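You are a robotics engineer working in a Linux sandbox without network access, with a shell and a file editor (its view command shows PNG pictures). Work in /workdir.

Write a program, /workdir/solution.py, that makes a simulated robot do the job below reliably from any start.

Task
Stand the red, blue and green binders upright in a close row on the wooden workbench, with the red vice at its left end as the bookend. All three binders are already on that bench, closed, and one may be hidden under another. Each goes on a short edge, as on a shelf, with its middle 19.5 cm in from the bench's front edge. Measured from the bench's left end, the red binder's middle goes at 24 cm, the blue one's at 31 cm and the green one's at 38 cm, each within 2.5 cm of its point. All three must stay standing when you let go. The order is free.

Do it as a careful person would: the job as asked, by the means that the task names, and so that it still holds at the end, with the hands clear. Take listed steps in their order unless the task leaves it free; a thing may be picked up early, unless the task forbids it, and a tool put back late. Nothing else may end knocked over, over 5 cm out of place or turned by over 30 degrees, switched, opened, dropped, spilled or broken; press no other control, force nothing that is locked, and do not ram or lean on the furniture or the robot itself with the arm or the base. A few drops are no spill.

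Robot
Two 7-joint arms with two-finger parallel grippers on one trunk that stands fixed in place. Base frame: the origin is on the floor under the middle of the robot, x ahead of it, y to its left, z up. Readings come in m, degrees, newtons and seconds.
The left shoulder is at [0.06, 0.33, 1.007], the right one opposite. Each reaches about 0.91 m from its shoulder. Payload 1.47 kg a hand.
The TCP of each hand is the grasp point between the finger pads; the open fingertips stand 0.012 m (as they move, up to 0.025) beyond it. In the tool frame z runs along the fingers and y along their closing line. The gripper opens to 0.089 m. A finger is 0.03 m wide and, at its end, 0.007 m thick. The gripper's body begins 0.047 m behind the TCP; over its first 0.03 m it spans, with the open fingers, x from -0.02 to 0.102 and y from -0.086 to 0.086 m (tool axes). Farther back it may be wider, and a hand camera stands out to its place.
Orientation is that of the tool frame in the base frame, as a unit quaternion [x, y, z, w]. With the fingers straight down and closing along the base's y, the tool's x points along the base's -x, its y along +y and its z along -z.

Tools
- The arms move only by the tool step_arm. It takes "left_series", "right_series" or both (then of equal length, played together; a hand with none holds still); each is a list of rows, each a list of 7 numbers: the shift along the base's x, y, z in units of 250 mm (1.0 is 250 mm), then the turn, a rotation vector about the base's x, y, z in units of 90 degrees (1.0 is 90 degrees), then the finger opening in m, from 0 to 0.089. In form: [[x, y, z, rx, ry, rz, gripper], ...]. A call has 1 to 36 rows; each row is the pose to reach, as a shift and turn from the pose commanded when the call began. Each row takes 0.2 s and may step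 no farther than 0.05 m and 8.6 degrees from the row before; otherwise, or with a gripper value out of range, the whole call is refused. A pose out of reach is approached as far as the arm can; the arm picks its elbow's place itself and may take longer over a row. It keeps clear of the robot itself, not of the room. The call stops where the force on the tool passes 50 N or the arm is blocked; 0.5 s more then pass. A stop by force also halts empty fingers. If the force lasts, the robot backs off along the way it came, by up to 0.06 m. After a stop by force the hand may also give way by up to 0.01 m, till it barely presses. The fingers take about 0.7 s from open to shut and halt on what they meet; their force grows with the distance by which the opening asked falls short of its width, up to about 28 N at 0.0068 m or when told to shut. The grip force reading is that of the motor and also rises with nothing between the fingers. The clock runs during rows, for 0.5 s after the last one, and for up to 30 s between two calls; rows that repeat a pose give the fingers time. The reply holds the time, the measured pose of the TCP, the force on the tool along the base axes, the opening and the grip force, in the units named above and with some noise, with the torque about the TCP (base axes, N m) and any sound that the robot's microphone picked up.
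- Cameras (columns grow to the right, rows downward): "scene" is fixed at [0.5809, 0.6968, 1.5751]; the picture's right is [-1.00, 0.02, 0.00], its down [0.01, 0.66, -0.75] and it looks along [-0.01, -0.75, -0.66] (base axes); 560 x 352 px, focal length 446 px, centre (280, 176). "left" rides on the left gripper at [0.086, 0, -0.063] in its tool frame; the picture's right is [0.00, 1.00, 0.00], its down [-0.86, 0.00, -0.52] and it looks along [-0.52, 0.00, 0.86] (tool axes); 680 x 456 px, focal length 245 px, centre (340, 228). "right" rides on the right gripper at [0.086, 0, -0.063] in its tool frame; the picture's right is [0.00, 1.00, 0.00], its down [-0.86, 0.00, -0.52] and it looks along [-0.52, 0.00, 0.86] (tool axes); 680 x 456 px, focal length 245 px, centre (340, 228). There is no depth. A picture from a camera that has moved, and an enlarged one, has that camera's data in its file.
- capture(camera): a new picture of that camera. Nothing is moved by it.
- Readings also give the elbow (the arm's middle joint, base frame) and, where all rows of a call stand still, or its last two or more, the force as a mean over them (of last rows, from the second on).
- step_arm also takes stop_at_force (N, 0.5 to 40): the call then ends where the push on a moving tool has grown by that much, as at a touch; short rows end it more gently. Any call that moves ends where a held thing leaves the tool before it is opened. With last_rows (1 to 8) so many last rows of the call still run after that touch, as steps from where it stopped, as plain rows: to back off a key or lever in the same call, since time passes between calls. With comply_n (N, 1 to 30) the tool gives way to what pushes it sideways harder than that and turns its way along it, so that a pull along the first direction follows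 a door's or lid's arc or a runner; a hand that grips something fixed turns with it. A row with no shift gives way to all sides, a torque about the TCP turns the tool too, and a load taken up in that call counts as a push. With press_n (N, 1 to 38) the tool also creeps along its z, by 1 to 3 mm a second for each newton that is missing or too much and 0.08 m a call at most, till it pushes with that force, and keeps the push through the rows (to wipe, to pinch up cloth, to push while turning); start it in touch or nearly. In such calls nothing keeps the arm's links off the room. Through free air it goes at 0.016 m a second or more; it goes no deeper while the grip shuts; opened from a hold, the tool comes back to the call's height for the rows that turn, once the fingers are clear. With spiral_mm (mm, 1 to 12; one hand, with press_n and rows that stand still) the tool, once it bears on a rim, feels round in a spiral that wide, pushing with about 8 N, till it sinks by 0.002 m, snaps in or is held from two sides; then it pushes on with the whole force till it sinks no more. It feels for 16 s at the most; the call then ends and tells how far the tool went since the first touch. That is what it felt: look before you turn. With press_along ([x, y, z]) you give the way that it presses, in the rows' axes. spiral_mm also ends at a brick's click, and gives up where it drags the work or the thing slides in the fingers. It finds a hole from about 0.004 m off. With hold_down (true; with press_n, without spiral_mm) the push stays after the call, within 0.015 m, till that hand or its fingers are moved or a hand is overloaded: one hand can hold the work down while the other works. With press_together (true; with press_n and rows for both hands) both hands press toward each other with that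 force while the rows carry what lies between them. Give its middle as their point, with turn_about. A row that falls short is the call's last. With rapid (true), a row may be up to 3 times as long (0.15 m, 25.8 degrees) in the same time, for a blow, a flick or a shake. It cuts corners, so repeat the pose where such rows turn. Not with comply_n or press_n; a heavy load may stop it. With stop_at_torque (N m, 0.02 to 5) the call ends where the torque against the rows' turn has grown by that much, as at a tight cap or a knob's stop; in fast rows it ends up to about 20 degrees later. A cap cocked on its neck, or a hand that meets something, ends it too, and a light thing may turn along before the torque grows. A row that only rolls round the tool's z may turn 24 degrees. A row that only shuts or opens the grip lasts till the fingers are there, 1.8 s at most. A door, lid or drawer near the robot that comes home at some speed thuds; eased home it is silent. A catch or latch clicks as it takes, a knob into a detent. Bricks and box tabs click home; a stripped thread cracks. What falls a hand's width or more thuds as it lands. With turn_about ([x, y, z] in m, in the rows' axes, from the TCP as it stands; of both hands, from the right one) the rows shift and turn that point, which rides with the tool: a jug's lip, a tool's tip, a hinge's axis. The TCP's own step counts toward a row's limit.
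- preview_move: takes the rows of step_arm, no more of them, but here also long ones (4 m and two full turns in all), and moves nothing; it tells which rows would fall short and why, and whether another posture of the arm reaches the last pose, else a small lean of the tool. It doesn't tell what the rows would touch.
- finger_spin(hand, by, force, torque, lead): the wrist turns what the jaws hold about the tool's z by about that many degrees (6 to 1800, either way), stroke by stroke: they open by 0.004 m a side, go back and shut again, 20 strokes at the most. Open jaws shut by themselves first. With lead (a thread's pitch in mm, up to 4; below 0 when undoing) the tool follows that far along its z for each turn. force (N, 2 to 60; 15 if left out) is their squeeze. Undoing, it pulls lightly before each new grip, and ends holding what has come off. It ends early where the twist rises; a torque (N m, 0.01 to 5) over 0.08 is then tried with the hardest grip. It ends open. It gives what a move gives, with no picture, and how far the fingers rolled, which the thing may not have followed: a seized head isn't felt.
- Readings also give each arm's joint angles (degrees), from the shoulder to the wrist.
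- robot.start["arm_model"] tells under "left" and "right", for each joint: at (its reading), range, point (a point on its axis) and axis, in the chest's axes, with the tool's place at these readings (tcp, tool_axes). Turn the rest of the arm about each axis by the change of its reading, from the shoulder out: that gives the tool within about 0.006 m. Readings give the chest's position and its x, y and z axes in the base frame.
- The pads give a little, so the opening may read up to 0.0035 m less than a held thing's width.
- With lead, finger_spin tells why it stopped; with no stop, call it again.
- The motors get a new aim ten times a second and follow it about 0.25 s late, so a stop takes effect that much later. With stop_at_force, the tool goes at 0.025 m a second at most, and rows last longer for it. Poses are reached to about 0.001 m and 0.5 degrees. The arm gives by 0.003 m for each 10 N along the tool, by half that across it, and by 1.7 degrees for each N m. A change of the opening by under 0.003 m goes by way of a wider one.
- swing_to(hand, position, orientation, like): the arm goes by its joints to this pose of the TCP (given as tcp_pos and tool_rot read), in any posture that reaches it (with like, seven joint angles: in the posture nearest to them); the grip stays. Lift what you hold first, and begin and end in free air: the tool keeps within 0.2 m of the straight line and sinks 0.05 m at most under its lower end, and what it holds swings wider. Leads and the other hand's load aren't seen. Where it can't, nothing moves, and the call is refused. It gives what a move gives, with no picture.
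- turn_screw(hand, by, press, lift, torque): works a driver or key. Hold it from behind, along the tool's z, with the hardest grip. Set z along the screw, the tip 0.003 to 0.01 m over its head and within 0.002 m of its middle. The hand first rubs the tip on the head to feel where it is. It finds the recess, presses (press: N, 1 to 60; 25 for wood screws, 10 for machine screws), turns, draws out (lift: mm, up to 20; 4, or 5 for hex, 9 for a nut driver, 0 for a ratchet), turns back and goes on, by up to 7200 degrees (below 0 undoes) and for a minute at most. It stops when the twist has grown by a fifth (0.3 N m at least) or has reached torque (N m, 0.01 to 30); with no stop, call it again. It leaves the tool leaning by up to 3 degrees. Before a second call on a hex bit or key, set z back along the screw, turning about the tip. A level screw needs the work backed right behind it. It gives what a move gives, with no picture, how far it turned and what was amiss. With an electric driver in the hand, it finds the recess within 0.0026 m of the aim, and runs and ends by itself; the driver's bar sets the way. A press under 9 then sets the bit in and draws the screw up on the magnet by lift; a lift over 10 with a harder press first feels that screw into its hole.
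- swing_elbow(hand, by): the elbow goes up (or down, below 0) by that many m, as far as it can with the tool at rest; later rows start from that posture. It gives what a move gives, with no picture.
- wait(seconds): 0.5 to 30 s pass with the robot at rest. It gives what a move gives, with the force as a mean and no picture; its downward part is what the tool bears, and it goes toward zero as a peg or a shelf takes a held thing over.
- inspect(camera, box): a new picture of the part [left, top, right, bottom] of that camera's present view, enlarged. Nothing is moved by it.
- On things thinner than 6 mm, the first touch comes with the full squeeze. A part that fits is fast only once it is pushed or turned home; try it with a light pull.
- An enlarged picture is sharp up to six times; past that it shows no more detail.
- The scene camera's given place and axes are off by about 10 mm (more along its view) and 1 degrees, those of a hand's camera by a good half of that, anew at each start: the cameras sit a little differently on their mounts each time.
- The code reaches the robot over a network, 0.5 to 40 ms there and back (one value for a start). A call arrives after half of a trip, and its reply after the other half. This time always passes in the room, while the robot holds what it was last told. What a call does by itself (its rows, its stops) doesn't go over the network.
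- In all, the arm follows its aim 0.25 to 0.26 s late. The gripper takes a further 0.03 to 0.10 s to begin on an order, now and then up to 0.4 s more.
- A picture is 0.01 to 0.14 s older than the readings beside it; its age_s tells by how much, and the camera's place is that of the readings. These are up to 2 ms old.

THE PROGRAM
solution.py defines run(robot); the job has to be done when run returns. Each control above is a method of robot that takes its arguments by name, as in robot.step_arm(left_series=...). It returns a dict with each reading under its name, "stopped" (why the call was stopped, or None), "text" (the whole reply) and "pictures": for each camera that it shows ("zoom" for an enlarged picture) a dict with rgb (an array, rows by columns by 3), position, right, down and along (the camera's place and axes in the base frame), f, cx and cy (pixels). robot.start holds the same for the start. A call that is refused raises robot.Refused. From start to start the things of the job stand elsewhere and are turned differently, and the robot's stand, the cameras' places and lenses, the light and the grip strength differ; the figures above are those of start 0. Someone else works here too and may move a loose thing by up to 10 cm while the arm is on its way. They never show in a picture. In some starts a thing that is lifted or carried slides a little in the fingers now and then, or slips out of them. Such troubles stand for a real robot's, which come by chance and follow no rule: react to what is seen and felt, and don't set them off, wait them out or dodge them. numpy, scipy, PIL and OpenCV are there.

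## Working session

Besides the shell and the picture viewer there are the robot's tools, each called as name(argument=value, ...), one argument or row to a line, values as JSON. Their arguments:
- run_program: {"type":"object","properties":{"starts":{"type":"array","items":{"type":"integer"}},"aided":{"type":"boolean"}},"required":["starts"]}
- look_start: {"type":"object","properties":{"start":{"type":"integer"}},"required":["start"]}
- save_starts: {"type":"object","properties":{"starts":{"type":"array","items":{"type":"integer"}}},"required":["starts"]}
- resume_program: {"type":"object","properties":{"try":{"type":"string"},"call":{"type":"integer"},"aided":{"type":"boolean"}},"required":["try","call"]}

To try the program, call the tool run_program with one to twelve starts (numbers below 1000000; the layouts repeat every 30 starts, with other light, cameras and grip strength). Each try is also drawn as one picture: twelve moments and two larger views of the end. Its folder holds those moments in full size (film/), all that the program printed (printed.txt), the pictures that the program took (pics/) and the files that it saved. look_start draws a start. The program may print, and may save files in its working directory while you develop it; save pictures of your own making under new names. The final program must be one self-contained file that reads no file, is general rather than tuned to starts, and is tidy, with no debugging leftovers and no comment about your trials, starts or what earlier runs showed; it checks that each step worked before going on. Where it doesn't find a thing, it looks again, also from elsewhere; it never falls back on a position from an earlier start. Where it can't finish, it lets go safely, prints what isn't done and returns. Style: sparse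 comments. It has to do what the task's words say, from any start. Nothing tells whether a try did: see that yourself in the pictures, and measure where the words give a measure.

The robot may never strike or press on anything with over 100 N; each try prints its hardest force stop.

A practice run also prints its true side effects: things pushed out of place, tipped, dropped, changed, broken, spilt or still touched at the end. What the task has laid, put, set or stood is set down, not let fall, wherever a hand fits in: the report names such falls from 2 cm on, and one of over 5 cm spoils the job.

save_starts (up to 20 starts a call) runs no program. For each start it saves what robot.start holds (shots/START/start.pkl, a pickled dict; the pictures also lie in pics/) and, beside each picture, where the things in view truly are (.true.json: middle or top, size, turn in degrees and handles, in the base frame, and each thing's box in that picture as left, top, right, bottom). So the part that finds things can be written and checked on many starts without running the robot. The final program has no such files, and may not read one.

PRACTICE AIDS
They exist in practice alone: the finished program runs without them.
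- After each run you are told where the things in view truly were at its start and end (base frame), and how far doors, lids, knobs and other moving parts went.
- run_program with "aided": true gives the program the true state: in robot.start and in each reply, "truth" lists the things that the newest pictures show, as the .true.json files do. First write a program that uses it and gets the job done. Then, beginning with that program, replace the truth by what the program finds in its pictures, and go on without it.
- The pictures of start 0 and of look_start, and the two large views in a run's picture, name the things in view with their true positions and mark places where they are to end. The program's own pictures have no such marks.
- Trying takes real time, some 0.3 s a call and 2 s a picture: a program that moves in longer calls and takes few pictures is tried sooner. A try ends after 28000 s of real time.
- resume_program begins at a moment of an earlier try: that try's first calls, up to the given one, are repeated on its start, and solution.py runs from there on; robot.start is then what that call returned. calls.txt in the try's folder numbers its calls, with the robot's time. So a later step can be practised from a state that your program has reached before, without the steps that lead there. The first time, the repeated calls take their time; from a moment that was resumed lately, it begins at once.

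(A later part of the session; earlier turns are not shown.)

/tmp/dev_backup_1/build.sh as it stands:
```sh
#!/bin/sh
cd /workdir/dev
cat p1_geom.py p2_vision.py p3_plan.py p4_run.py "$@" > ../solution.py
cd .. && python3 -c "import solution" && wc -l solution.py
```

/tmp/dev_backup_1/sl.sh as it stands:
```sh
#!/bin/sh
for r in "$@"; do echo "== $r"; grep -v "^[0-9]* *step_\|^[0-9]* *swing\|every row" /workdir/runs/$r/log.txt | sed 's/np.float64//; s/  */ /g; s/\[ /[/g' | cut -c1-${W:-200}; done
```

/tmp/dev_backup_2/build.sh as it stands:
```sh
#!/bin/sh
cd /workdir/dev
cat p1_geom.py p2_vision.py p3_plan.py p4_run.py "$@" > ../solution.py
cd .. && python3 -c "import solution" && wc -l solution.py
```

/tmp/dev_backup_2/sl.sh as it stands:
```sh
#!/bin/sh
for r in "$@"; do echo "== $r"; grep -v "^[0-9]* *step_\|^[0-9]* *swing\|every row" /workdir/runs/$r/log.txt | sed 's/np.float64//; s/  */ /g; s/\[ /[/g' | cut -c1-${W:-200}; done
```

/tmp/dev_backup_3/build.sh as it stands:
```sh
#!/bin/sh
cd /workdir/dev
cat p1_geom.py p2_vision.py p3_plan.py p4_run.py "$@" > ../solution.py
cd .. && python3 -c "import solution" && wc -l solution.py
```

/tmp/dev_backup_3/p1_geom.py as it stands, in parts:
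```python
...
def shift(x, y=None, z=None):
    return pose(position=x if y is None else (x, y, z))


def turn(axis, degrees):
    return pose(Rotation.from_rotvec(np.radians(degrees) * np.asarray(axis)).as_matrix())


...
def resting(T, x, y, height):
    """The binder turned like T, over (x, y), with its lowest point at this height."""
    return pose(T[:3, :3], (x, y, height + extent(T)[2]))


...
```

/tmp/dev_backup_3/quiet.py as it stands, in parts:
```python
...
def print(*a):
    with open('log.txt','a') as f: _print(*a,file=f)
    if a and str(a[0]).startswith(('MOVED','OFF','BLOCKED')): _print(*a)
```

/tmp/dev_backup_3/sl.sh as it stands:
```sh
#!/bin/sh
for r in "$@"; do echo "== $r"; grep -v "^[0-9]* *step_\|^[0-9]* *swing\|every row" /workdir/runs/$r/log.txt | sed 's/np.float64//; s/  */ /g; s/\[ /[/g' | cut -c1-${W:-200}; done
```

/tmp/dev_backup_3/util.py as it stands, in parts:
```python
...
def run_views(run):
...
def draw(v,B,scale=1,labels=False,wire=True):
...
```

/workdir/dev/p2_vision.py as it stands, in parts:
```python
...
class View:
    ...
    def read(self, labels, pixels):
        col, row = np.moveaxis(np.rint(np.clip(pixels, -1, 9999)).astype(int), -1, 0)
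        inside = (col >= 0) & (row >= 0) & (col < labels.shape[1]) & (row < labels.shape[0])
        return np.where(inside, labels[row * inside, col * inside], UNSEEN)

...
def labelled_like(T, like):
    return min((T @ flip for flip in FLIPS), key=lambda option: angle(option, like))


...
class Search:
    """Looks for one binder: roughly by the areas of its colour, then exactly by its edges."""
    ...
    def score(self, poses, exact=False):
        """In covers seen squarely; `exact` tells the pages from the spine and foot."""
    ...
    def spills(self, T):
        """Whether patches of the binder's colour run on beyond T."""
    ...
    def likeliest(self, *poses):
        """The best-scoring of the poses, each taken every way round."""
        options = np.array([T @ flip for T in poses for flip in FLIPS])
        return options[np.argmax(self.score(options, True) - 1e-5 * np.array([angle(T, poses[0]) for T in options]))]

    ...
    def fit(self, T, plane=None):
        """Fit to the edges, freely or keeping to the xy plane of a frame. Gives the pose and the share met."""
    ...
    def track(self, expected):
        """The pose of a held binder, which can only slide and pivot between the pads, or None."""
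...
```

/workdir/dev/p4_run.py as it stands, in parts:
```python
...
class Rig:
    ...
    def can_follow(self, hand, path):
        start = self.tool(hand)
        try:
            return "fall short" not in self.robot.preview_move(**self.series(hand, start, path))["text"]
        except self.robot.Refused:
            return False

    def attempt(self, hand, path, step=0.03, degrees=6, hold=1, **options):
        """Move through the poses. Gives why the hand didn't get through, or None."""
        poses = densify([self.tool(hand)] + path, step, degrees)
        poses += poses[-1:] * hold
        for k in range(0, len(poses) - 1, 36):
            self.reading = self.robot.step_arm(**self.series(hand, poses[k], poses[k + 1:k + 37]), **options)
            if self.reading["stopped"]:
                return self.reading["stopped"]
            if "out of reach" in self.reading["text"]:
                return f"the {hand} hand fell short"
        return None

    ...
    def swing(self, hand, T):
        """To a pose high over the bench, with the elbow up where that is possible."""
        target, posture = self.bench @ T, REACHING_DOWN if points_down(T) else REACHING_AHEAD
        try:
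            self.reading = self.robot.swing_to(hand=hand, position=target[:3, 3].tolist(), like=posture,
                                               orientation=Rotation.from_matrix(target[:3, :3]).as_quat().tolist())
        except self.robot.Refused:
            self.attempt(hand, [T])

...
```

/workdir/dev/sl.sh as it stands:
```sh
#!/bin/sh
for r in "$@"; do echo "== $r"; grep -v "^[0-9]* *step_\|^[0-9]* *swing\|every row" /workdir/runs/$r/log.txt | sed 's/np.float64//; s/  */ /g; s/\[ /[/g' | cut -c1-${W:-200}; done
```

```bash
cd /workdir; for r in 025_start2 025_start5 025_start8 026_start1 026_start5; do echo "== $r"; W=160 dev/sl.sh $r | grep "REFRESH\|PLAN\|HARNESS" | sed 's/red.*| blue/blue/; s/ err [^|]*|/|/' | tail -7 | cut -c1-130; done
```

```text
== 025_start2
PLAN ('Push', 'green', 'right', ('hook', 65), 0.089, (0.0)) 0.1
REFRESH 1 0.1 blue [193 -311 145] [0 0 90]| green [122 -617 25] [2 0 0] err [0 -1 0]
REFRESH 2 0.2 blue [192 -309 145] [0 0 90]| green [70 -619 25] [2 0 0] err [0 0 0]
PLAN ('Carry', 'green', 'right', (0, 0), 0.089, (-0.097)) 0.1
REFRESH 1 0.2 blue [193 -311 145] [0 0 90]| green [70 -619 25] [2 0 0] err [0 0 0]
REFRESH 2 0.3 blue [193 -310 145] [0 0 90]| green [194 -386 145] [0 0 90] err [-1 0 0]
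PLAN None 0.0
== 025_start5
REFRESH 2 0.8 blue [5 -609 75] [-179 0 180]| green [69 -626 25] [1 0 180] err [-1 -10 0]
PLAN ('Carry', 'blue', 'right', (0.07, 0), 0.089, (0.094)) 0.1
REFRESH 1 0.2 blue [6 -608 75] [-179 0 -180]| green [70 -617 25] [0 0 0] err [0 -1 0]
REFRESH 2 1.1 blue [5 -609 75] [-179 0 180]| green [69 -626 25] [1 0 180] err [-1 -10 0]
PLAN ('Carry', 'blue', 'right', (0.07, 0), 0.089, (0.094)) 0.1
REFRESH 1 0.2 blue [6 -609 75] [-179 0 180]| green [70 -617 25] [0 0 0] err [0 -1 0]
REFRESH 2 1.1 blue [5 -609 75] [-179 0 180]| green [69 -626 25] [1 0 180] err [-1 -10 0]
== 025_start8
PLAN ('Push', 'green', 'right', ('hook', 55), 0.089, (0.0)) 0.2
REFRESH 1 0.2 blue [194 -309 145] [1 0 90]| green [141 -680 25] [2 0 0] err [-1 0 0]
REFRESH 2 0.3 blue [193 -308 145] [1 0 90]| green [71 -682 25] [2 0 0] err [0 1 0]
PLAN ('Carry', 'green', 'right', (0, 0), 0.089, (-0.097)) 0.1
REFRESH 1 0.2 blue [194 -309 145] [1 0 90]| green [71 -683 25] [2 0 0] err [0 0 0]
REFRESH 2 0.4 blue [193 -308 145] [1 0 90]| green [192 -385 145] [0 0 90] err [-2 1 0]
PLAN None 0.0
== 026_start1
PLAN ('Carry', 'blue', 'right', (0.07, 0), 0.089, (-0.094)) 0.2
REFRESH 1 1.2 blue [14 -613 75] [2 0 0]| green [69 -618 25] [-180 0 -180] err [0 0 0]
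REFRESH 2 2.7 blue [195 -310 145] [0 0 90]| green [70 -618 25] [-179 0 -180] err [1 0 0]
PLAN ('Carry', 'green', 'right', (0, 0), 0.089, (0.097)) 0.2
REFRESH 1 1.7 blue [196 -312 145] [0 0 90]| green [70 -618 25] [-179 0 -180] err [1 0 0]
REFRESH 2 3.0 blue [196 -311 145] [0 0 90]| green [192 -387 145] [-1 0 90] err [-1 1 0]
PLAN None 0.0
== 026_start5
PLAN ('Carry', 'blue', 'right', (0.07, 0), 0.089, (-0.094)) 0.2
REFRESH 1 1.5 blue [18 -607 75] [0 0 0]| green [70 -618 25] [0 0 0] err [0 -1 0]
REFRESH 2 2.7 blue [195 -310 145] [1 0 90]| green [71 -618 25] [0 0 0] err [1 -1 0]
PLAN ('Carry', 'green', 'right', (0, 0), 0.089, (-0.097)) 0.3
REFRESH 1 1.9 blue [196 -312 145] [1 0 90]| green [71 -618 25] [0 0 0] err [1 -1 0]
REFRESH 2 3.4 blue [196 -311 145] [1 0 90]| green [192 -386 145] [0 0 90] err [0 -1 0]
PLAN None 0.0
```

```bash
cd /workdir; W=160 dev/sl.sh 025_start8 | grep "REFRESH\|PLAN\|HARNESS" | sed 's/ err [^|]*|/|/g; s/ err.*//' | cut -c1-130
```

```text
HARNESS shove(job,"green",0.10,z=0.022)
REFRESH 2 5.0 red [69 -319 25] [0 0 0]| blue [59 -605 75] [0 0 0]| green? [48 -644 25] [2 0 0]
HARNESS done
REFRESH 2 10.9 red [69 -319 25] [0 0 0]| blue [115 -604 75] [-174 0 -180]| green? [153 -635 25] [-177 0 -180]
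PLAN ('Carry', 'red', 'right', (0, 0), 0.089, (-0.097)) 0.1
REFRESH 1 0.3 red [69 -320 25] [0 0 0]| blue [115 -604 75] [-174 0 -180]| green? [153 -635 25] [-177 0 -180]
REFRESH 2 3.5 red [193 -233 145] [1 0 90]| blue [115 -605 75] [6 0 0]| green? [135 -629 25] [7 0 0]
PLAN ('Push', 'blue', 'right', ('hook', 55), 0.089, (0.0)) 0.3
REFRESH 1 0.1 red [194 -234 145] [1 0 90]| blue [115 -605 75] [6 0 0]| green? [135 -629 25] [7 0 0]
REFRESH 2 0.6 red [193 -233 145] [0 0 90]| blue [69 -609 75] [6 0 0]| green [135 -622 25] [-176 0 0]
PLAN ('Carry', 'blue', 'right', (0.07, 0), 0.089, (-0.094)) 0.1
REFRESH 1 0.2 red [194 -234 145] [1 0 90]| blue [70 -609 75] [6 0 0]| green? [135 -622 25] [-176 0 0]
REFRESH 2 0.3 red [194 -233 145] [1 0 90]| blue [193 -308 145] [0 0 90]| green [136 -621 25] [3 0 -180]
PLAN ('Push', 'green', 'right', ('drag', 60), 0.089, (0.0)) 0.3
REFRESH 1 0.2 red [195 -233 145] [1 0 90]| blue [194 -309 145] [1 0 90]| green [136 -614 25] [3 0 0]
REFRESH 2 0.4 red [194 -233 145] [1 0 90]| blue [193 -308 145] [1 0 90]| green [91 -621 25] [2 0 -180]
PLAN ('Push', 'green', 'right', ('hook', 65), 0.089, (0.0)) 0.2
REFRESH 1 1.9 red [194 -234 145] [1 0 90]| blue [194 -309 145] [1 0 90]| green [139 -680 25] [-179 0 180]
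REFRESH 2 0.3 red [194 -233 145] [1 0 90]| blue [193 -308 145] [0 0 90]| green [141 -680 25] [2 0 0]
PLAN ('Push', 'green', 'right', ('hook', 55), 0.089, (0.0)) 0.2
REFRESH 1 0.2 red [194 -234 145] [1 0 90]| blue [194 -309 145] [1 0 90]| green [141 -680 25] [2 0 0]
REFRESH 2 0.3 red [194 -233 145] [1 0 90]| blue [193 -308 145] [1 0 90]| green [71 -682 25] [2 0 0]
PLAN ('Carry', 'green', 'right', (0, 0), 0.089, (-0.097)) 0.1
REFRESH 1 0.2 red [194 -233 145] [1 0 90]| blue [194 -309 145] [1 0 90]| green [71 -683 25] [2 0 0]
REFRESH 2 0.4 red [194 -233 145] [1 0 90]| blue [193 -308 145] [1 0 90]| green [192 -385 145] [0 0 90]
PLAN None 0.0
```

run_program(
  starts=[600012,611114,622217,633318,644419,655529,666638,777758,788888,899918,910028,999998],
)

```text
start 600012: the program ran to its end; ended at 215 s after 110 calls; force stops 0; side effects: none; picture: runs/035_start600012/film.png
truly, at the start (base frame, m): report binder middle [0.6, 0.08, 0.925], turned 26.0 degrees; fitting bench top top [0.855, -0.35, 0.9], turned -90.0 degrees; report binder middle [0.59, -0.205, 0.975], turned 50.0 degrees; report binder middle [0.6, -0.215, 0.925], turned 20.0 degrees; vice screw bar middle [0.45, 0.31, 0.946], turned to -0.0 degrees (shut 0.0, open 200.0); vice jaw middle [0.524, 0.31, 0.97], slid to -0.0 (shut 0.0, open 0.08)
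truly, at the end (base frame, m): report binder middle [0.725, 0.166, 1.045], turned 90.0 degrees; fitting bench top top [0.855, -0.35, 0.9], turned -90.0 degrees; report binder middle [0.721, 0.093, 1.045], turned 91.0 degrees; report binder middle [0.724, 0.016, 1.045], turned 90.0 degrees; vice jaw middle [0.524, 0.31, 0.97], slid to -0.0 (shut 0.0, open 0.08); vice screw bar middle [0.45, 0.31, 0.946], turned to -0.0 degrees (shut 0.0, open 200.0)
truly, parts that move: vice screw bar turns from 0 (shut) to 200 (open) degrees: -0 at the start, -0 to -0 on the way, -0 at the end; vice jaw slides from 0 (shut) to 80 (open) mm: -0 at the start, -0 to -0 on the way, -0 at the end
All three binders stand in their places.

start 611114: the program ran to its end; ended at 330 s after 173 calls; force stops 0; side effects: none; picture: runs/035_start611114/film.png
truly, at the start (base frame, m): report binder middle [0.6, 0.13, 0.925], turned 26.0 degrees; report binder middle [0.59, -0.155, 0.975], turned 50.0 degrees; report binder middle [0.6, -0.165, 0.925], turned 20.0 degrees; vice screw bar middle [0.45, 0.36, 0.946], turned to -0.0 degrees (shut 0.0, open 200.0); vice jaw middle [0.524, 0.36, 0.97], slid to -0.0 (shut 0.0, open 0.08)
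truly, at the end (base frame, m): report binder middle [0.726, 0.216, 1.045], turned 90.0 degrees; fitting bench top top [0.855, -0.3, 0.9], turned -90.0 degrees; report binder middle [0.718, 0.141, 1.045], turned 89.0 degrees; report binder middle [0.724, 0.066, 1.045], turned 90.0 degrees; vice jaw middle [0.524, 0.36, 0.97], slid to -0.0 (shut 0.0, open 0.08); vice screw bar middle [0.45, 0.36, 0.946], turned to -0.0 degrees (shut 0.0, open 200.0)
truly, parts that move: vice screw bar turns from 0 (shut) to 200 (open) degrees: -0 at the start, -0 to -0 on the way, -0 at the end; vice jaw slides from 0 (shut) to 80 (open) mm: -0 at the start, -0 to -0 on the way, -0 at the end
Trouble with the red binder: it has shifted in the fingers
All three binders stand in their places.

start 622217: the program ran to its end; ended at 235 s after 124 calls; force stops 0; side effects: none; picture: runs/035_start622217/film.png
truly, at the start (base frame, m): report binder middle [0.6, 0.18, 0.925], turned 26.0 degrees; fitting bench top top [0.855, -0.25, 0.9], turned -90.0 degrees; report binder middle [0.59, -0.105, 0.975], turned 50.0 degrees; report binder middle [0.6, -0.115, 0.925], turned 20.0 degrees; vice screw bar middle [0.45, 0.41, 0.946], turned to -0.0 degrees (shut 0.0, open 200.0); vice jaw middle [0.524, 0.41, 0.97], slid to -0.0 (shut 0.0, open 0.08)
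truly, at the end (base frame, m): report binder middle [0.724, 0.266, 1.045], turned 90.0 degrees; fitting bench top top [0.855, -0.25, 0.9], turned -90.0 degrees; report binder middle [0.725, 0.19, 1.045], turned 90.0 degrees; report binder middle [0.728, 0.116, 1.045], turned 90.0 degrees; vice jaw middle [0.524, 0.41, 0.97], slid to -0.0 (shut 0.0, open 0.08); vice screw bar middle [0.45, 0.41, 0.946], turned to -0.0 degrees (shut 0.0, open 200.0)
truly, parts that move: vice screw bar turns from 0 (shut) to 200 (open) degrees: -0 at the start, -0 to -0 on the way, -0 at the end; vice jaw slides from 0 (shut) to 80 (open) mm: -0 at the start, -0 to -0 on the way, -0 at the end
All three binders stand in their places.

start 633318: the program ran to its end; ended at 218 s after 111 calls; force stops 0; side effects: none; picture: runs/035_start633318/film.png
truly, at the start (base frame, m): report binder middle [0.55, 0.13, 0.925], turned 26.0 degrees; fitting bench top top [0.805, -0.3, 0.9], turned -90.0 degrees; report binder middle [0.54, -0.155, 0.975], turned 50.0 degrees; report binder middle [0.55, -0.165, 0.925], turned 20.0 degrees; vice screw bar middle [0.4, 0.36, 0.946], turned to -0.0 degrees (shut 0.0, open 200.0); vice jaw middle [0.474, 0.36, 0.97], slid to -0.0 (shut 0.0, open 0.08)
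truly, at the end (base frame, m): report binder middle [0.675, 0.215, 1.045], turned 90.0 degrees; fitting bench top top [0.805, -0.3, 0.9], turned -90.0 degrees; report binder middle [0.674, 0.139, 1.045], turned 89.0 degrees; report binder middle [0.675, 0.063, 1.045], turned 90.0 degrees; vice jaw middle [0.474, 0.36, 0.97], slid to -0.0 (shut 0.0, open 0.08); vice screw bar middle [0.4, 0.36, 0.946], turned to -0.0 degrees (shut 0.0, open 200.0)
truly, parts that move: vice screw bar turns from 0 (shut) to 200 (open) degrees: -0 at the start, -0 to -0 on the way, -0 at the end; vice jaw slides from 0 (shut) to 80 (open) mm: -0 at the start, -0 to -0 on the way, -0 at the end
All three binders stand in their places.

start 644419: the program ran to its end; ended at 228 s after 119 calls; force stops 0; side effects: none; picture: runs/035_start644419/film.png
truly, at the start (base frame, m): report binder middle [0.65, 0.13, 0.925], turned 26.0 degrees; fitting bench top top [0.905, -0.3, 0.9], turned -90.0 degrees; report binder middle [0.64, -0.155, 0.975], turned 50.0 degrees; report binder middle [0.65, -0.165, 0.925], turned 20.0 degrees; vice screw bar middle [0.5, 0.36, 0.946], turned to -0.0 degrees (shut 0.0, open 200.0); vice jaw middle [0.574, 0.36, 0.97], slid to -0.0 (shut 0.0, open 0.08)
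truly, at the end (base frame, m): report binder middle [0.777, 0.217, 1.045], turned 90.0 degrees; fitting bench top top [0.905, -0.3, 0.9], turned -90.0 degrees; report binder middle [0.774, 0.143, 1.045], turned 91.0 degrees; report binder middle [0.774, 0.067, 1.045], turned 90.0 degrees; vice jaw middle [0.574, 0.36, 0.97], slid to -0.0 (shut 0.0, open 0.08); vice screw bar middle [0.5, 0.36, 0.946], turned to -0.0 degrees (shut 0.0, open 200.0)
truly, parts that move: vice screw bar turns from 0 (shut) to 200 (open) degrees: -0 at the start, -0 to -0 on the way, -0 at the end; vice jaw slides from 0 (shut) to 80 (open) mm: -0 at the start, -0 to -0 on the way, -0 at the end
All three binders stand in their places.

start 655529: the program ran to its end; ended at 222 s after 112 calls; force stops 0; side effects: none; picture: runs/035_start655529/film.png
truly, at the start (base frame, m): report binder middle [0.6, 0.08, 0.925], turned 26.0 degrees; fitting bench top top [0.855, -0.35, 0.9], turned -90.0 degrees; report binder middle [0.59, -0.205, 0.975], turned 50.0 degrees; report binder middle [0.6, -0.215, 0.925], turned 20.0 degrees; vice screw bar middle [0.45, 0.31, 0.946], turned to -0.0 degrees (shut 0.0, open 200.0); vice jaw middle [0.524, 0.31, 0.97], slid to -0.0 (shut 0.0, open 0.08)
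truly, at the end (base frame, m): report binder middle [0.723, 0.165, 1.045], turned 90.0 degrees; fitting bench top top [0.855, -0.35, 0.9], turned -90.0 degrees; report binder middle [0.724, 0.09, 1.045], turned 90.0 degrees; report binder middle [0.723, 0.016, 1.045], turned 91.0 degrees; vice jaw middle [0.524, 0.31, 0.97], slid to -0.0 (shut 0.0, open 0.08); vice screw bar middle [0.45, 0.31, 0.946], turned to -0.0 degrees (shut 0.0, open 200.0)
truly, parts that move: vice screw bar turns from 0 (shut) to 200 (open) degrees: -0 at the start, -0 to -0 on the way, -0 at the end; vice jaw slides from 0 (shut) to 80 (open) mm: -0 at the start, -0 to -0 on the way, -0 at the end
All three binders stand in their places.

start 666638: the program ran to its end; ended at 215 s after 115 calls; force stops 0; side effects: none; picture: runs/035_start666638/film.png
truly, at the start (base frame, m): report binder middle [0.65, 0.13, 0.925], turned 26.0 degrees; fitting bench top top [0.905, -0.3, 0.9], turned -90.0 degrees; report binder middle [0.64, -0.155, 0.975], turned 50.0 degrees; report binder middle [0.65, -0.165, 0.925], turned 20.0 degrees; vice screw bar middle [0.5, 0.36, 0.946], turned to -0.0 degrees (shut 0.0, open 200.0); vice jaw middle [0.575, 0.36, 0.97], slid to -0.0 (shut 0.0, open 0.08)
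truly, at the end (base frame, m): report binder middle [0.774, 0.216, 1.045], turned 90.0 degrees; fitting bench top top [0.905, -0.3, 0.9], turned -90.0 degrees; report binder middle [0.773, 0.139, 1.045], turned 90.0 degrees; report binder middle [0.773, 0.066, 1.045], turned 91.0 degrees; vice jaw middle [0.575, 0.36, 0.97], slid to -0.0 (shut 0.0, open 0.08); vice screw bar middle [0.5, 0.36, 0.946], turned to -0.0 degrees (shut 0.0, open 200.0)
truly, parts that move: vice screw bar turns from 0 (shut) to 200 (open) degrees: -0 at the start, -0 to -0 on the way, -0 at the end; vice jaw slides from 0 (shut) to 80 (open) mm: -0 at the start, -0 to -0 on the way, -0 at the end
All three binders stand in their places.

start 777758: the program ran to its end; ended at 224 s after 116 calls; force stops 0; side effects: none; picture: runs/035_start777758/film.png
truly, at the start (base frame, m): report binder middle [0.65, 0.13, 0.925], turned 26.0 degrees; fitting bench top top [0.905, -0.3, 0.9], turned -90.0 degrees; report binder middle [0.64, -0.155, 0.975], turned 50.0 degrees; report binder middle [0.65, -0.165, 0.925], turned 20.0 degrees; vice screw bar middle [0.5, 0.36, 0.946], turned to -0.0 degrees (shut 0.0, open 200.0); vice jaw middle [0.575, 0.36, 0.97], slid to -0.0 (shut 0.0, open 0.08)
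truly, at the end (base frame, m): report binder middle [0.775, 0.216, 1.045], turned 91.0 degrees; fitting bench top top [0.905, -0.3, 0.9], turned -90.0 degrees; report binder middle [0.775, 0.139, 1.045], turned 90.0 degrees; report binder middle [0.769, 0.065, 1.045], turned 90.0 degrees; vice jaw middle [0.575, 0.36, 0.97], slid to -0.0 (shut 0.0, open 0.08); vice screw bar middle [0.5, 0.36, 0.946], turned to -0.0 degrees (shut 0.0, open 200.0)
truly, parts that move: vice screw bar turns from 0 (shut) to 200 (open) degrees: -0 at the start, -0 to -0 on the way, -0 at the end; vice jaw slides from 0 (shut) to 80 (open) mm: -0 at the start, -0 to -0 on the way, -0 at the end
All three binders stand in their places.

start 788888: the program ran to its end; ended at 222 s after 111 calls; force stops 0; side effects: none; picture: runs/035_start788888/film.png
truly, at the start (base frame, m): report binder middle [0.65, 0.13, 0.925], turned 26.0 degrees; fitting bench top top [0.905, -0.3, 0.9], turned -90.0 degrees; report binder middle [0.64, -0.155, 0.975], turned 50.0 degrees; report binder middle [0.65, -0.165, 0.925], turned 20.0 degrees; vice screw bar middle [0.5, 0.36, 0.946], turned to -0.0 degrees (shut 0.0, open 200.0); vice jaw middle [0.574, 0.36, 0.97], slid to -0.0 (shut 0.0, open 0.08)
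truly, at the end (base frame, m): report binder middle [0.773, 0.216, 1.045], turned 90.0 degrees; fitting bench top top [0.905, -0.3, 0.9], turned -90.0 degrees; report binder middle [0.774, 0.14, 1.045], turned 90.0 degrees; report binder middle [0.775, 0.065, 1.045], turned 90.0 degrees; vice jaw middle [0.574, 0.36, 0.97], slid to -0.0 (shut 0.0, open 0.08); vice screw bar middle [0.5, 0.36, 0.946], turned to -0.0 degrees (shut 0.0, open 200.0)
truly, parts that move: vice screw bar turns from 0 (shut) to 200 (open) degrees: -0 at the start, -0 to -0 on the way, -0 at the end; vice jaw slides from 0 (shut) to 80 (open) mm: -0 at the start, -0 to -0 on the way, -0 at the end
All three binders stand in their places.

start 899918: the program ran to its end; ended at 222 s after 111 calls; force stops 0; side effects: none; picture: runs/035_start899918/film.png
truly, at the start (base frame, m): report binder middle [0.65, 0.13, 0.925], turned 26.0 degrees; fitting bench top top [0.905, -0.3, 0.9], turned -90.0 degrees; report binder middle [0.64, -0.155, 0.975], turned 50.0 degrees; report binder middle [0.65, -0.165, 0.925], turned 20.0 degrees; vice screw bar middle [0.5, 0.36, 0.946], turned to -0.0 degrees (shut 0.0, open 200.0); vice jaw middle [0.575, 0.36, 0.97], slid to -0.0 (shut 0.0, open 0.08)
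truly, at the end (base frame, m): report binder middle [0.772, 0.215, 1.045], turned 90.0 degrees; fitting bench top top [0.905, -0.3, 0.9], turned -90.0 degrees; report binder middle [0.774, 0.138, 1.045], turned 90.0 degrees; report binder middle [0.774, 0.064, 1.045], turned 90.0 degrees; vice jaw middle [0.575, 0.36, 0.97], slid to -0.0 (shut 0.0, open 0.08); vice screw bar middle [0.5, 0.36, 0.946], turned to -0.0 degrees (shut 0.0, open 200.0)
truly, parts that move: vice screw bar turns from 0 (shut) to 200 (open) degrees: -0 at the start, -0 to -0 on the way, -0 at the end; vice jaw slides from 0 (shut) to 80 (open) mm: -0 at the start, -0 to -0 on the way, -0 at the end
All three binders stand in their places.

start 910028: the program ran to its end; ended at 219 s after 113 calls; force stops 0; side effects: none; picture: runs/035_start910028/film.png
truly, at the start (base frame, m): report binder middle [0.65, 0.13, 0.925], turned 26.0 degrees; fitting bench top top [0.905, -0.3, 0.9], turned -90.0 degrees; report binder middle [0.64, -0.155, 0.975], turned 50.0 degrees; report binder middle [0.65, -0.165, 0.925], turned 20.0 degrees; vice screw bar middle [0.5, 0.36, 0.946], turned to -0.0 degrees (shut 0.0, open 200.0); vice jaw middle [0.575, 0.36, 0.97], slid to -0.0 (shut 0.0, open 0.08)
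truly, at the end (base frame, m): report binder middle [0.773, 0.216, 1.045], turned 91.0 degrees; fitting bench top top [0.905, -0.3, 0.9], turned -90.0 degrees; report binder middle [0.771, 0.139, 1.045], turned 89.0 degrees; report binder middle [0.775, 0.062, 1.045], turned 89.0 degrees; vice jaw middle [0.575, 0.36, 0.97], slid to -0.0 (shut 0.0, open 0.08); vice screw bar middle [0.5, 0.36, 0.946], turned to -0.0 degrees (shut 0.0, open 200.0)
truly, parts that move: vice screw bar turns from 0 (shut) to 200 (open) degrees: -0 at the start, -0 to -0 on the way, -0 at the end; vice jaw slides from 0 (shut) to 80 (open) mm: -0 at the start, -0 to -0 on the way, -0 at the end
All three binders stand in their places.

start 999998: the program ran to its end; ended at 222 s after 114 calls; force stops 0; side effects: none; picture: runs/035_start999998/film.png
truly, at the start (base frame, m): report binder middle [0.65, 0.13, 0.925], turned 26.0 degrees; fitting bench top top [0.905, -0.3, 0.9], turned -90.0 degrees; report binder middle [0.64, -0.155, 0.975], turned 50.0 degrees; report binder middle [0.65, -0.165, 0.925], turned 20.0 degrees; vice screw bar middle [0.5, 0.36, 0.946], turned to -0.0 degrees (shut 0.0, open 200.0); vice jaw middle [0.574, 0.36, 0.97], slid to -0.0 (shut 0.0, open 0.08)
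truly, at the end (base frame, m): report binder middle [0.777, 0.214, 1.045], turned 90.0 degrees; fitting bench top top [0.905, -0.3, 0.9], turned -90.0 degrees; report binder middle [0.771, 0.141, 1.045], turned 91.0 degrees; report binder middle [0.772, 0.065, 1.045], turned 90.0 degrees; vice jaw middle [0.574, 0.36, 0.97], slid to -0.0 (shut 0.0, open 0.08); vice screw bar middle [0.5, 0.36, 0.946], turned to -0.0 degrees (shut 0.0, open 200.0)
truly, parts that move: vice screw bar turns from 0 (shut) to 200 (open) degrees: -0 at the start, -0 to -0 on the way, -0 at the end; vice jaw slides from 0 (shut) to 80 (open) mm: -0 at the start, -0 to -0 on the way, -0 at the end
All three binders stand in their places.
```

View /workdir/runs/035_start611114/film.png

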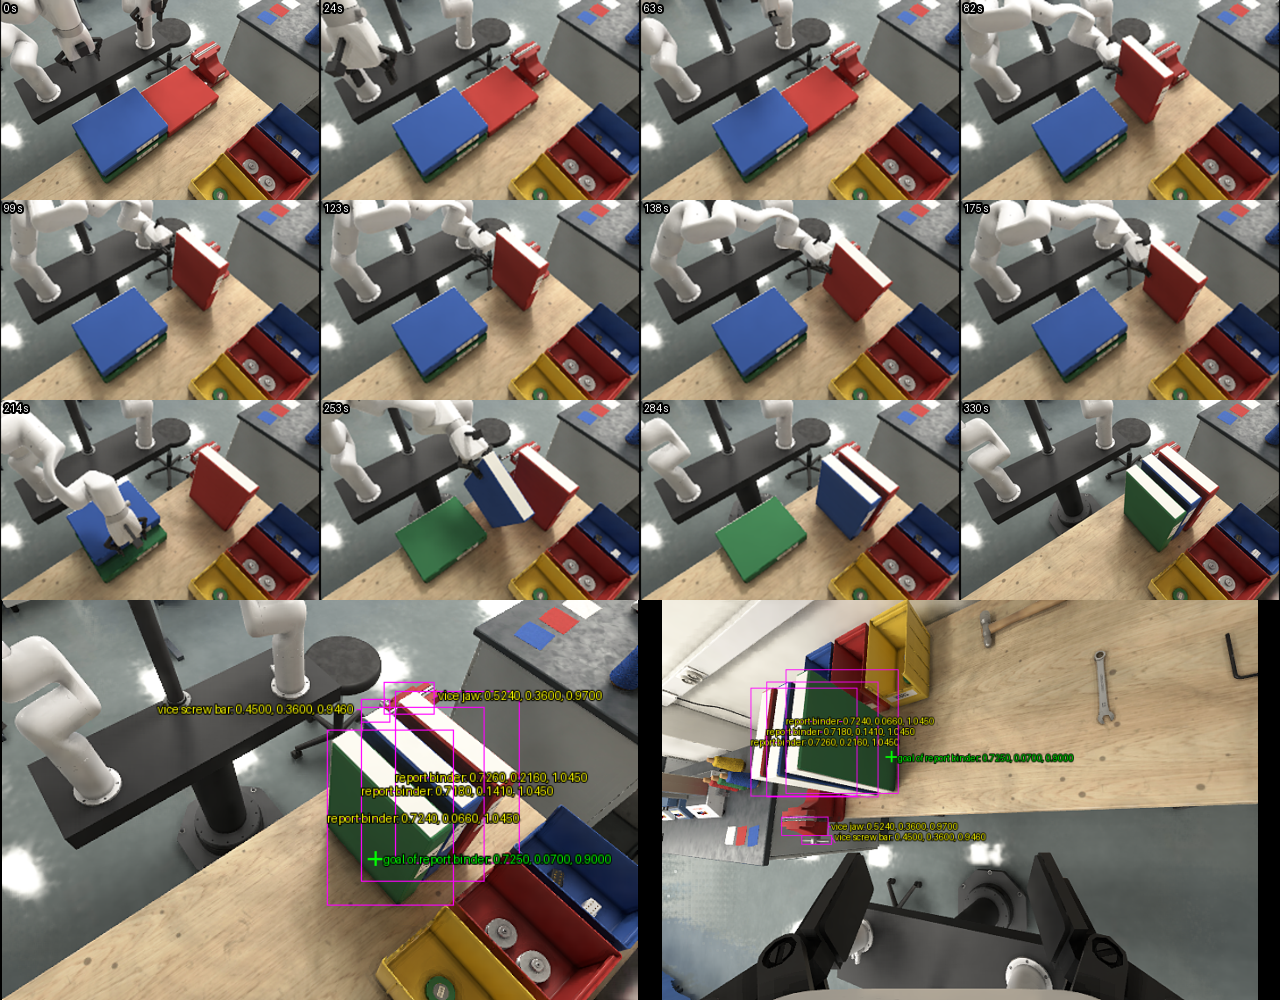

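```bash
cd /workdir; sed -n 15,100p runs/035_start611114/calls.txt | sed 's/ s / /; s/step_arm/st/; s/capture/C/; s/swing_to/sw/; s/preview_move/pv/' | tr '\n' ';'; echo; ls runs/035_start611114/pics/*.png | xargs -n1 basename | tr '\n' ' ' | sed 's/.png//g'; sed -n 15,70p runs/035_start622217/calls.txt | sed 's/ s / /; s/step_arm/st/; s/capture/C/; s/swing_to/sw/; s/preview_move/pv/' | tr '\n' ';'
```

```text
15 26.2 st;16 26.2 C;17 54.2 C;18 54.4 C;19 63.2 sw;20 63.3 pv;21 67.0 st;22 67.1 C;23 70.6 st;24 72.1 st;25 72.2 C;26 75.2 st;27 75.2 C;28 76.5 st;29 78.9 st;30 78.9 C;31 82.0 st;32 82.0 C;33 83.4 st;34 84.5 st;35 85.7 st;36 87.3 st;37 89.5 st;38 89.5 C;39 90.9 st;40 92.1 st;41 93.7 st;42 96.0 st;43 97.4 st;44 99.1 st;45 102.3 st;46 105.3 sw;47 106.8 st;48 106.9 C;49 106.9 C;50 115.9 sw;51 115.9 pv;52 119.3 st;53 119.3 C;54 122.9 st;55 124.4 st;56 124.5 C;57 127.7 st;58 127.7 C;59 129.0 st;60 130.1 st;61 130.2 C;62 133.1 st;63 133.1 C;64 135.7 st;65 136.9 st;66 138.4 st;67 139.8 st;68 141.3 st;69 144.7 st;70 147.7 sw;71 149.2 st;72 149.3 C;73 149.4 C;74 164.0 sw;75 164.1 pv;76 167.4 st;77 167.5 C;78 170.9 st;79 172.5 st;80 172.5 C;81 175.1 st;82 175.1 C;83 176.3 st;84 177.5 st;85 178.6 st;86 178.7 C;87 181.2 st;88 181.3 C;89 183.6 st;90 186.1 st;91 187.7 st;92 191.2 st;93 193.8 sw;94 195.1 st;95 195.1 C;96 195.2 C;97 202.9 sw;98 202.9 pv;99 207.0 st;100 207.1 C;
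000_left 000_right 000_scene 002_left 005_right 007_left 010_left 012_left 014_right 017_right 019_right 020_left 022_right 027_left 031_left 033_left 037_left 040_left 047_left 060_left 061_right 066_left 070_left 072_left 076_left 078_left 089_left 090_right 095_left 098_left 101_left 105_left 107_left 115_left 116_right 121_left 129_left 130_right 135_left 138_left 141_left 144_left 146_left 148_left 152_left 157_left 164_left 173_left 174_right 178_left 181_left 184_left 187_left 189_left 191_left 193_left 201_left 202_right 15 26.1 st;16 26.2 C;17 53.3 C;18 53.4 C;19 59.9 sw;20 62.5 sw;21 62.5 pv;22 66.2 st;23 66.2 C;24 69.8 st;25 71.8 st;26 71.8 C;27 74.7 st;28 74.8 C;29 77.2 st;30 77.2 C;31 78.8 st;32 81.3 st;33 81.3 C;34 83.6 st;35 83.6 C;36 84.8 st;37 85.9 st;38 89.4 st;39 89.4 C;40 91.5 st;41 93.1 st;42 94.6 st;43 96.4 st;44 100.2 st;45 103.8 sw;46 105.3 st;47 105.3 C;48 105.4 C;49 112.0 sw;50 112.0 pv;51 116.0 st;52 116.1 C;53 119.3 st;54 122.6 st;55 124.5 st;56 127.8 st;57 129.1 sw;58 130.2 st;59 130.2 C;60 130.3 C;61 134.5 sw;62 134.5 pv;63 138.0 st;64 138.0 C;65 142.5 st;66 144.8 st;67 144.8 C;68 147.7 st;69 147.7 C;70 149.2 st;
```

```bash
cd /workdir; cmp solution.py /tmp/solution_v3.py && dev/build.sh dbg.py
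```

```text
1178 solution.py
```

run_program(
  starts=[611114],
  aided=true,
)

```text
start 611114: the program ran to its end; ended at 221 s after 117 calls; force stops 0; side effects: none; picture: runs/036_start611114/film.png
truly, at the start (base frame, m): report binder middle [0.6, 0.13, 0.925], turned 26.0 degrees; report binder middle [0.59, -0.155, 0.975], turned 50.0 degrees; report binder middle [0.6, -0.165, 0.925], turned 20.0 degrees; vice screw bar middle [0.45, 0.36, 0.946], turned to -0.0 degrees (shut 0.0, open 200.0); vice jaw middle [0.524, 0.36, 0.97], slid to -0.0 (shut 0.0, open 0.08)
truly, at the end (base frame, m): report binder middle [0.726, 0.216, 1.045], turned 90.0 degrees; fitting bench top top [0.855, -0.3, 0.9], turned -90.0 degrees; report binder middle [0.725, 0.139, 1.045], turned 90.0 degrees; report binder middle [0.723, 0.066, 1.045], turned 91.0 degrees; vice jaw middle [0.524, 0.36, 0.97], slid to -0.0 (shut 0.0, open 0.08); vice screw bar middle [0.45, 0.36, 0.946], turned to -0.0 degrees (shut 0.0, open 200.0)
truly, parts that move: vice screw bar turns from 0 (shut) to 200 (open) degrees: -0 at the start, -0 to -0 on the way, -0 at the end; vice jaw slides from 0 (shut) to 80 (open) mm: -0 at the start, -0 to -0 on the way, -0 at the end
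All three binders stand in their places.
```

```bash
cd /workdir; cp runs/036_start611114/calib.pkl runs/035_start611114/; cat > /tmp/an.py <<'E'
exec(''.join(open('/workdir/dev/'+f).read() for f in('p1_geom.py','p2_vision.py','p3_plan.py','util.py')))
get,ns=run_views('035_start611114')
B=dict(blue=shift(0.06,-0.605,0.075),green=shift(0.07,-0.615,0.025))
R=lambda x,y,r: resting(turn(X,r),x,y,0.002)
E={31:R(.07,-.32,0),33:R(.07,-.32,30),37:R(.07,-.32,60),40:R(.07,-.32,90),47:R(.07,-.235,90),60:R(.07,-.235,90),66:R(.07,-.235,90),70:R(.07,-.235,90),72:R(.07,-.235,90),76:R(.07,-.235,90),78:R(.195,-.235,90),89:R(.195,-.235,90),95:R(.195,-.235,90),98:R(.195,-.235,90),101:R(.195,-.235,90),105:R(.195,-.235,90),107:R(.195,-.235,90),115:R(.195,-.235,90)}
ims=[]
for n,e in E.items():
    v=get(n); S=Search([v],'red',B); T=S.track(e)
    if T is None: print(n,None)
    else:
        F,m=S.fit(S.likeliest(T)); F=labelled_like(F,e)
        print(n,(T[:3,3]*1000).round(),Rotation.from_matrix(T[:3,:3]).as_euler('ZYX',degrees=True).round(),'free',(F[:3,3]*1000).round(),Rotation.from_matrix(F[:3,:3]).as_euler('ZYX',degrees=True).round(),round(m,2))
    if n in (37,40,47,60,76,78,89,107): ims.append(draw(v,{'red':T} if T is not None else {})[20:330,200:520])
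Image.fromarray(np.vstack([np.hstack(ims[:4]),np.hstack(ims[4:])])).save('/tmp/a.png')
E
python3 /tmp/an.py; grep -v "^REFRESH" runs/036_start611114/log.txt | sed -n 13,36p | cut -c1-125
```

```text
31 [  70. -320.   27.] [0. 0. 0.] free [  70. -320.   24.] [ 0.  0. -0.] 0.94
33 [  68. -322.   95.] [-0.  0. 30.] free [  68. -322.   93.] [-0.  0. 30.] 0.92
37 None
40 [  72. -320.  147.] [ 0. -0. 90.] free [  72. -326.  147.] [-0. -0. 82.] 0.92
47 [  69. -235.  148.] [ 0.  0. 90.] free [  69. -241.  148.] [-1. -0. 84.] 0.84
60 [  70. -235.  145.] [ 0. -0. 90.] free [  70. -236.  145.] [-0. -0. 90.] 0.98
66 [  70. -235.  145.] [ 0. -0. 90.] free [  70. -236.  145.] [-0. -0. 90.] 0.98
70 [  70. -235.  145.] [ 0. -0. 90.] free [  70. -236.  145.] [-0. -0. 90.] 0.88
72 [  69. -235.  146.] [ 0.  0. 90.] free [  70. -236.  145.] [ 0.  0. 90.] 0.91
76 [  70. -235.  147.] [ 0.  1. 90.] free [  70. -234.  146.] [ 0.  1. 90.] 0.87
78 [ 211. -235.  119.] [ 0.  3. 90.] free [ 204. -243.   72.] [-4. -1. 89.] 0.0
89 [ 149. -235.  146.] [ 0.  0. 90.] free [ 149. -234.  146.] [ 0.  0. 90.] 0.95
95 [ 150. -235.  146.] [ 0.  0. 90.] free [ 150. -235.  146.] [ 0.  0. 90.] 0.95
98 [ 151. -235.  145.] [ 0. -0. 90.] free [ 150. -234.  146.] [-0.  0. 90.] 0.85
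101 [ 151. -235.  145.] [ 0.  0. 90.] free [ 150. -234.  146.] [-0.  0. 90.] 0.83
105 [ 152. -235.  147.] [ 0.  1. 90.] free [ 152. -235.  146.] [-0.  1. 90.] 0.82
107 [ 199. -235.  146.] [ 0.  1. 90.] free [ 200. -236.  145.] [ 0.  1. 90.] 0.64
115 [ 197. -235.  145.] [ 0.  0. 90.] free [ 196. -233.  146.] [-0.  0. 90.] 0.93
PLAN ('Carry', 'red', 'right', (0, 0), 0.089, np.float64(-0.097)) 0.2
22   step_ r 58.2 [ -86 -321   25] [  0   0 -90] F [0.0, -1.0, -0.8] w 0.0889 q [  68   30    5  118 -107   82   58]  
24   step_ r 61.7 [ -27 -319   25] [  0   0 -90] F [-0.1, 0.5, -0.8] w 0.0889 q [  63   33    2  112 -112   77   57]  
25   step_ r 63.3 [ -27 -319   25] [  0   0 -90] F [-1.6, -1.5, 3.9] w 0.0498 q [  63   33    2  112 -112   77   57]  
TRACK red exp [  70 -319   25] [0 0 0] got [  71 -321   25] [0 0 0] ('err [ 1 -1  0]', np.float64(0.96)) 0.1
27   step_ r 66.2 [ -28 -320   95] [  0   0 -60] F [-0.5, -1.1, -4.9] w 0.0498 q [  61   24    5  114 -110   74   79]  
TRACK red exp [  69 -320   95] [ 0  0 30] got [  69 -322   93] [ 0  0 30] ('err [ 0 -1 -1]', np.float64(0.9)) 0.1
29   step_ r 69.0 [ -26 -322  140] [  0   0 -30] F [-0.5, 0.1, -5.8] w 0.0498 q [  58   19    6  113 -109   73  105]  
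TRACK red exp [  71 -322  140] [ 0  0 60] got None  0.4
31   step_ r 71.9 [ -26 -319  148] [0 0 0] F [-0.8, -0.1, -4.9] w 0.0498 q [  57   19    8  113 -109   73  134]  
TRACK red exp [  71 -320  148] [ 0  0 90] got [  71 -320  147] [ 0  0 90] ('err [ 0 -1  1]', np.float64(0.93)) 0.1
33   step_ r 74.2 [ -28 -237  147] [0 0 0] F [-0.1, -0.6, -5.9] w 0.0498 q [  60   32   10   95 -107   76  127]  
TRACK red exp [  69 -237  148] [ 0  0 90] got [  69 -237  147] [ 0  1 90] ('err [ 0 -1  1]', np.float64(0.93)) 0.1
35   step_ r 75.7 [ -26 -234  147] [0 0 0] F [-1.5, -0.2, -4.1] w 0.0498 q [  60   32   10   94 -107   76  127]  
36   step_ r 78.4 [  99 -235  146] [0 0 0] F [2.1, 0.4, -4.1] w 0.0498 q [  52   44    6   75 -111   63  123]  
TRACK red exp [ 196 -234  147] [ 0  0 90] got [ 198 -234  145] [ 0  0 90] ('err [2 0 0]', np.float64(0.65)) 0.1
38   step_ r 80.4 [  99 -234  146] [0 0 0] F [0.0, 1.2, -0.4] w 0.0498 q [  52   44    6   75 -111   63  122] stopped in row 
39   step_ r 81.7 [  99 -234  146] [0 0 0] F [0.8, 0.1, -0.5] w 0.0575 q [  52   44    7   74 -110   64  121]  
40   step_ r 83.3 [  39 -235  148] [0 0 0] F [0.1, 0.3, 0.4] w 0.0575 q [  56   37    8   85 -108   69  124]  
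41   step_ r 86.8 [ -80 -399  418] [-15   0   0] F [-0.6, 0.6, 0.1] w 0.0575 q [ 58  -2  12 100 -90  85  98]  
42   swing r 90.2 [ -78 -836  437] [28 45 37] F [-0.5, -0.1, 0.1] w 0.0575 q [ 13 -33 -23 100  15  73  -1]  
43   step_ r 91.6 [ -77 -836  436] [28 45 36] F [0.3, -0.6, 0.4] w 0.0889 q [ 13 -33 -23 100  14  73  -1]  
46   swing r 99.6 [ -80 -609  380] [ 0 65  0] F [0.8, -0.5, 0.2] w 0.0889 q [ 32 -18  -1  92 -13  85  30]  
47   preview right_series every row is in reach
```

View /tmp/a.png

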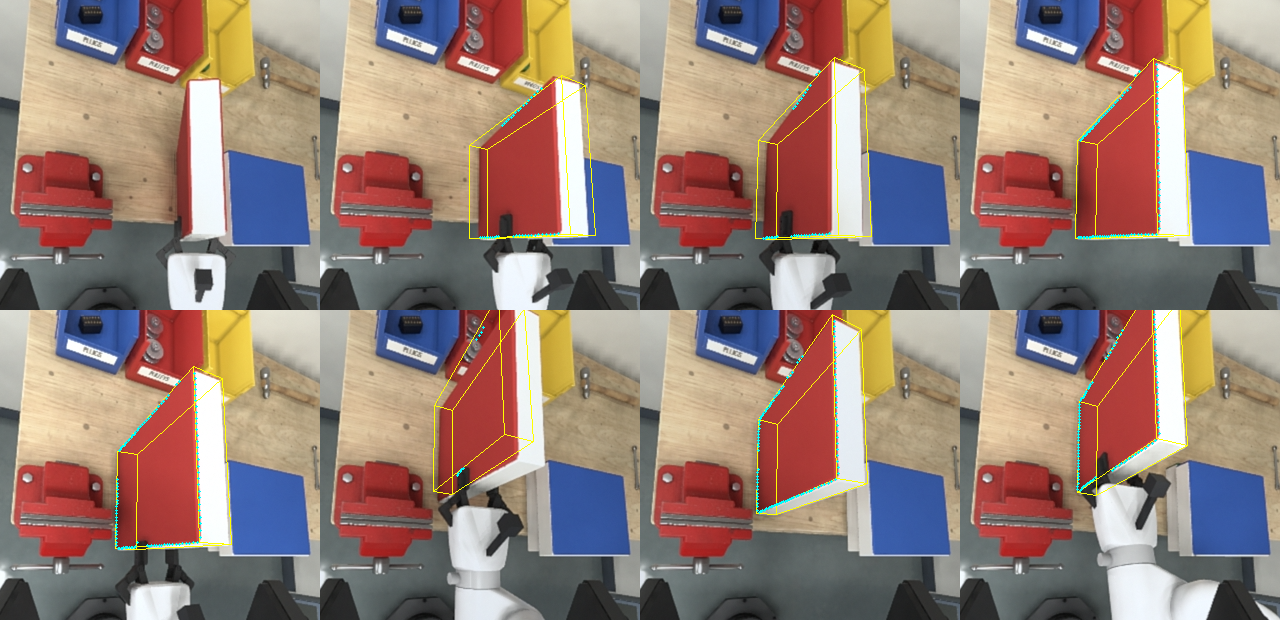

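```bash
cd /workdir; cat > /tmp/an.py <<'E'
exec(''.join(open('/workdir/dev/'+f).read() for f in('p1_geom.py','p2_vision.py','p3_plan.py','util.py')))
get,ns=run_views('035_start611114')
B=dict(blue=shift(0.06,-0.605,0.075),green=shift(0.07,-0.615,0.025))
R=lambda x,y,r,p=0: resting(turn(Y,p)@turn(X,r),x,y,0.0)
def d(T): return None if T is None else ((T[:3,3]*1000).round(),Rotation.from_matrix(T[:3,:3]).as_euler('ZYX',degrees=True).round())
v=get(78); S=Search([v],'red',B); out=[]
for x in (.15,.17,.19,.21,.23):
    for p in (-15,-8,0,8,15,22):
        e=R(x,-.235,90,p); T,m=S.fit(S.likeliest(e),e); out.append((round(m,2),round(S.score(T[None],True)[0],3),S.spills(T),d(labelled_like(T,e))))
for o in sorted(out,key=lambda o:-o[1])[:5]: print(o)
# the in-hand fits as the program would have made them
e=R(.07,-.32,60); e[2,3]+=.002
for dy in (-.002,0,.002):
  for dz in (-.002,0,.002):
    print(37,d(Search([get(37)],'red',B).track(shift(0,dy,dz)@e)),end=' ')
print()
for n,e in ((37,R(.07,-.32,60)),(40,R(.07,-.32,84))):
    S=Search([get(n)],'red',B); T,m=S.fit(S.likeliest(e)); print(n,d(labelled_like(T,e)),m)
ims=[cv2.resize(get(n).rgb[170:330,310:450],None,fx=2,fy=2,interpolation=cv2.INTER_CUBIC) for n in (37,40,47)]
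g2,ns2=run_views('036_start611114'); print(ns2[10:18])
ims2=[cv2.resize(g2(n).rgb[170:330,310:450],None,fx=2,fy=2,interpolation=cv2.INTER_CUBIC) for n in ns2[13:16]]
Image.fromarray(np.vstack([np.hstack(ims),np.hstack(ims2)])).save('/tmp/a.png')
E
python3 /tmp/an.py
```

```text
(np.float64(0.69), np.float64(0.386), np.False_, (array([ 175., -235.,  147.]), array([-0.,  0., 90.])))
(np.float64(0.86), np.float64(0.385), np.False_, (array([ 176., -236.,  145.]), array([ 0.,  0., 90.])))
(np.float64(0.88), np.float64(0.384), np.False_, (array([ 176., -235.,  147.]), array([-0.,  0., 90.])))
(np.float64(0.85), np.float64(0.382), np.False_, (array([ 175., -235.,  147.]), array([-0.,  0., 90.])))
(np.float64(0.88), np.float64(0.382), np.False_, (array([ 176., -235.,  147.]), array([-0.,  0., 90.])))
37 None 37 None 37 None 37 None 37 None 37 None 37 None 37 None 37 None 
37 (array([  70., -320.,  138.]), array([-0.,  1., 60.])) 0.0
40 (array([  72., -326.,  147.]), array([-0., -0., 82.])) 0.9166666666666666
[29, 33, 35, 38, 40, 43, 46, 55]
```

View /tmp/a.png

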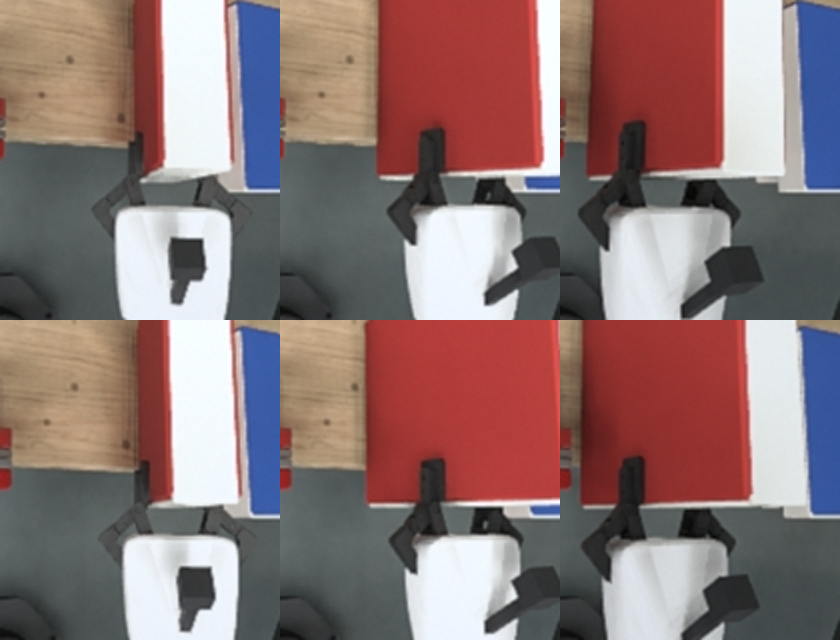

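```bash
cd /workdir; ls runs/035_start611114; cat > solution.py <<'E'
def run(robot):
    for k, v in robot.start.items():
        if k.startswith('right_') and 'joint' not in k and 'elbow' not in k: print(k, v)
    print([(t['name'], t.get('centre')) for t in robot.start.get('truth', []) if 'binder' in t['name']])
E
```

```text
calib.pkl
calls.txt
film
film.png
pics
printed.txt
solution.py
```

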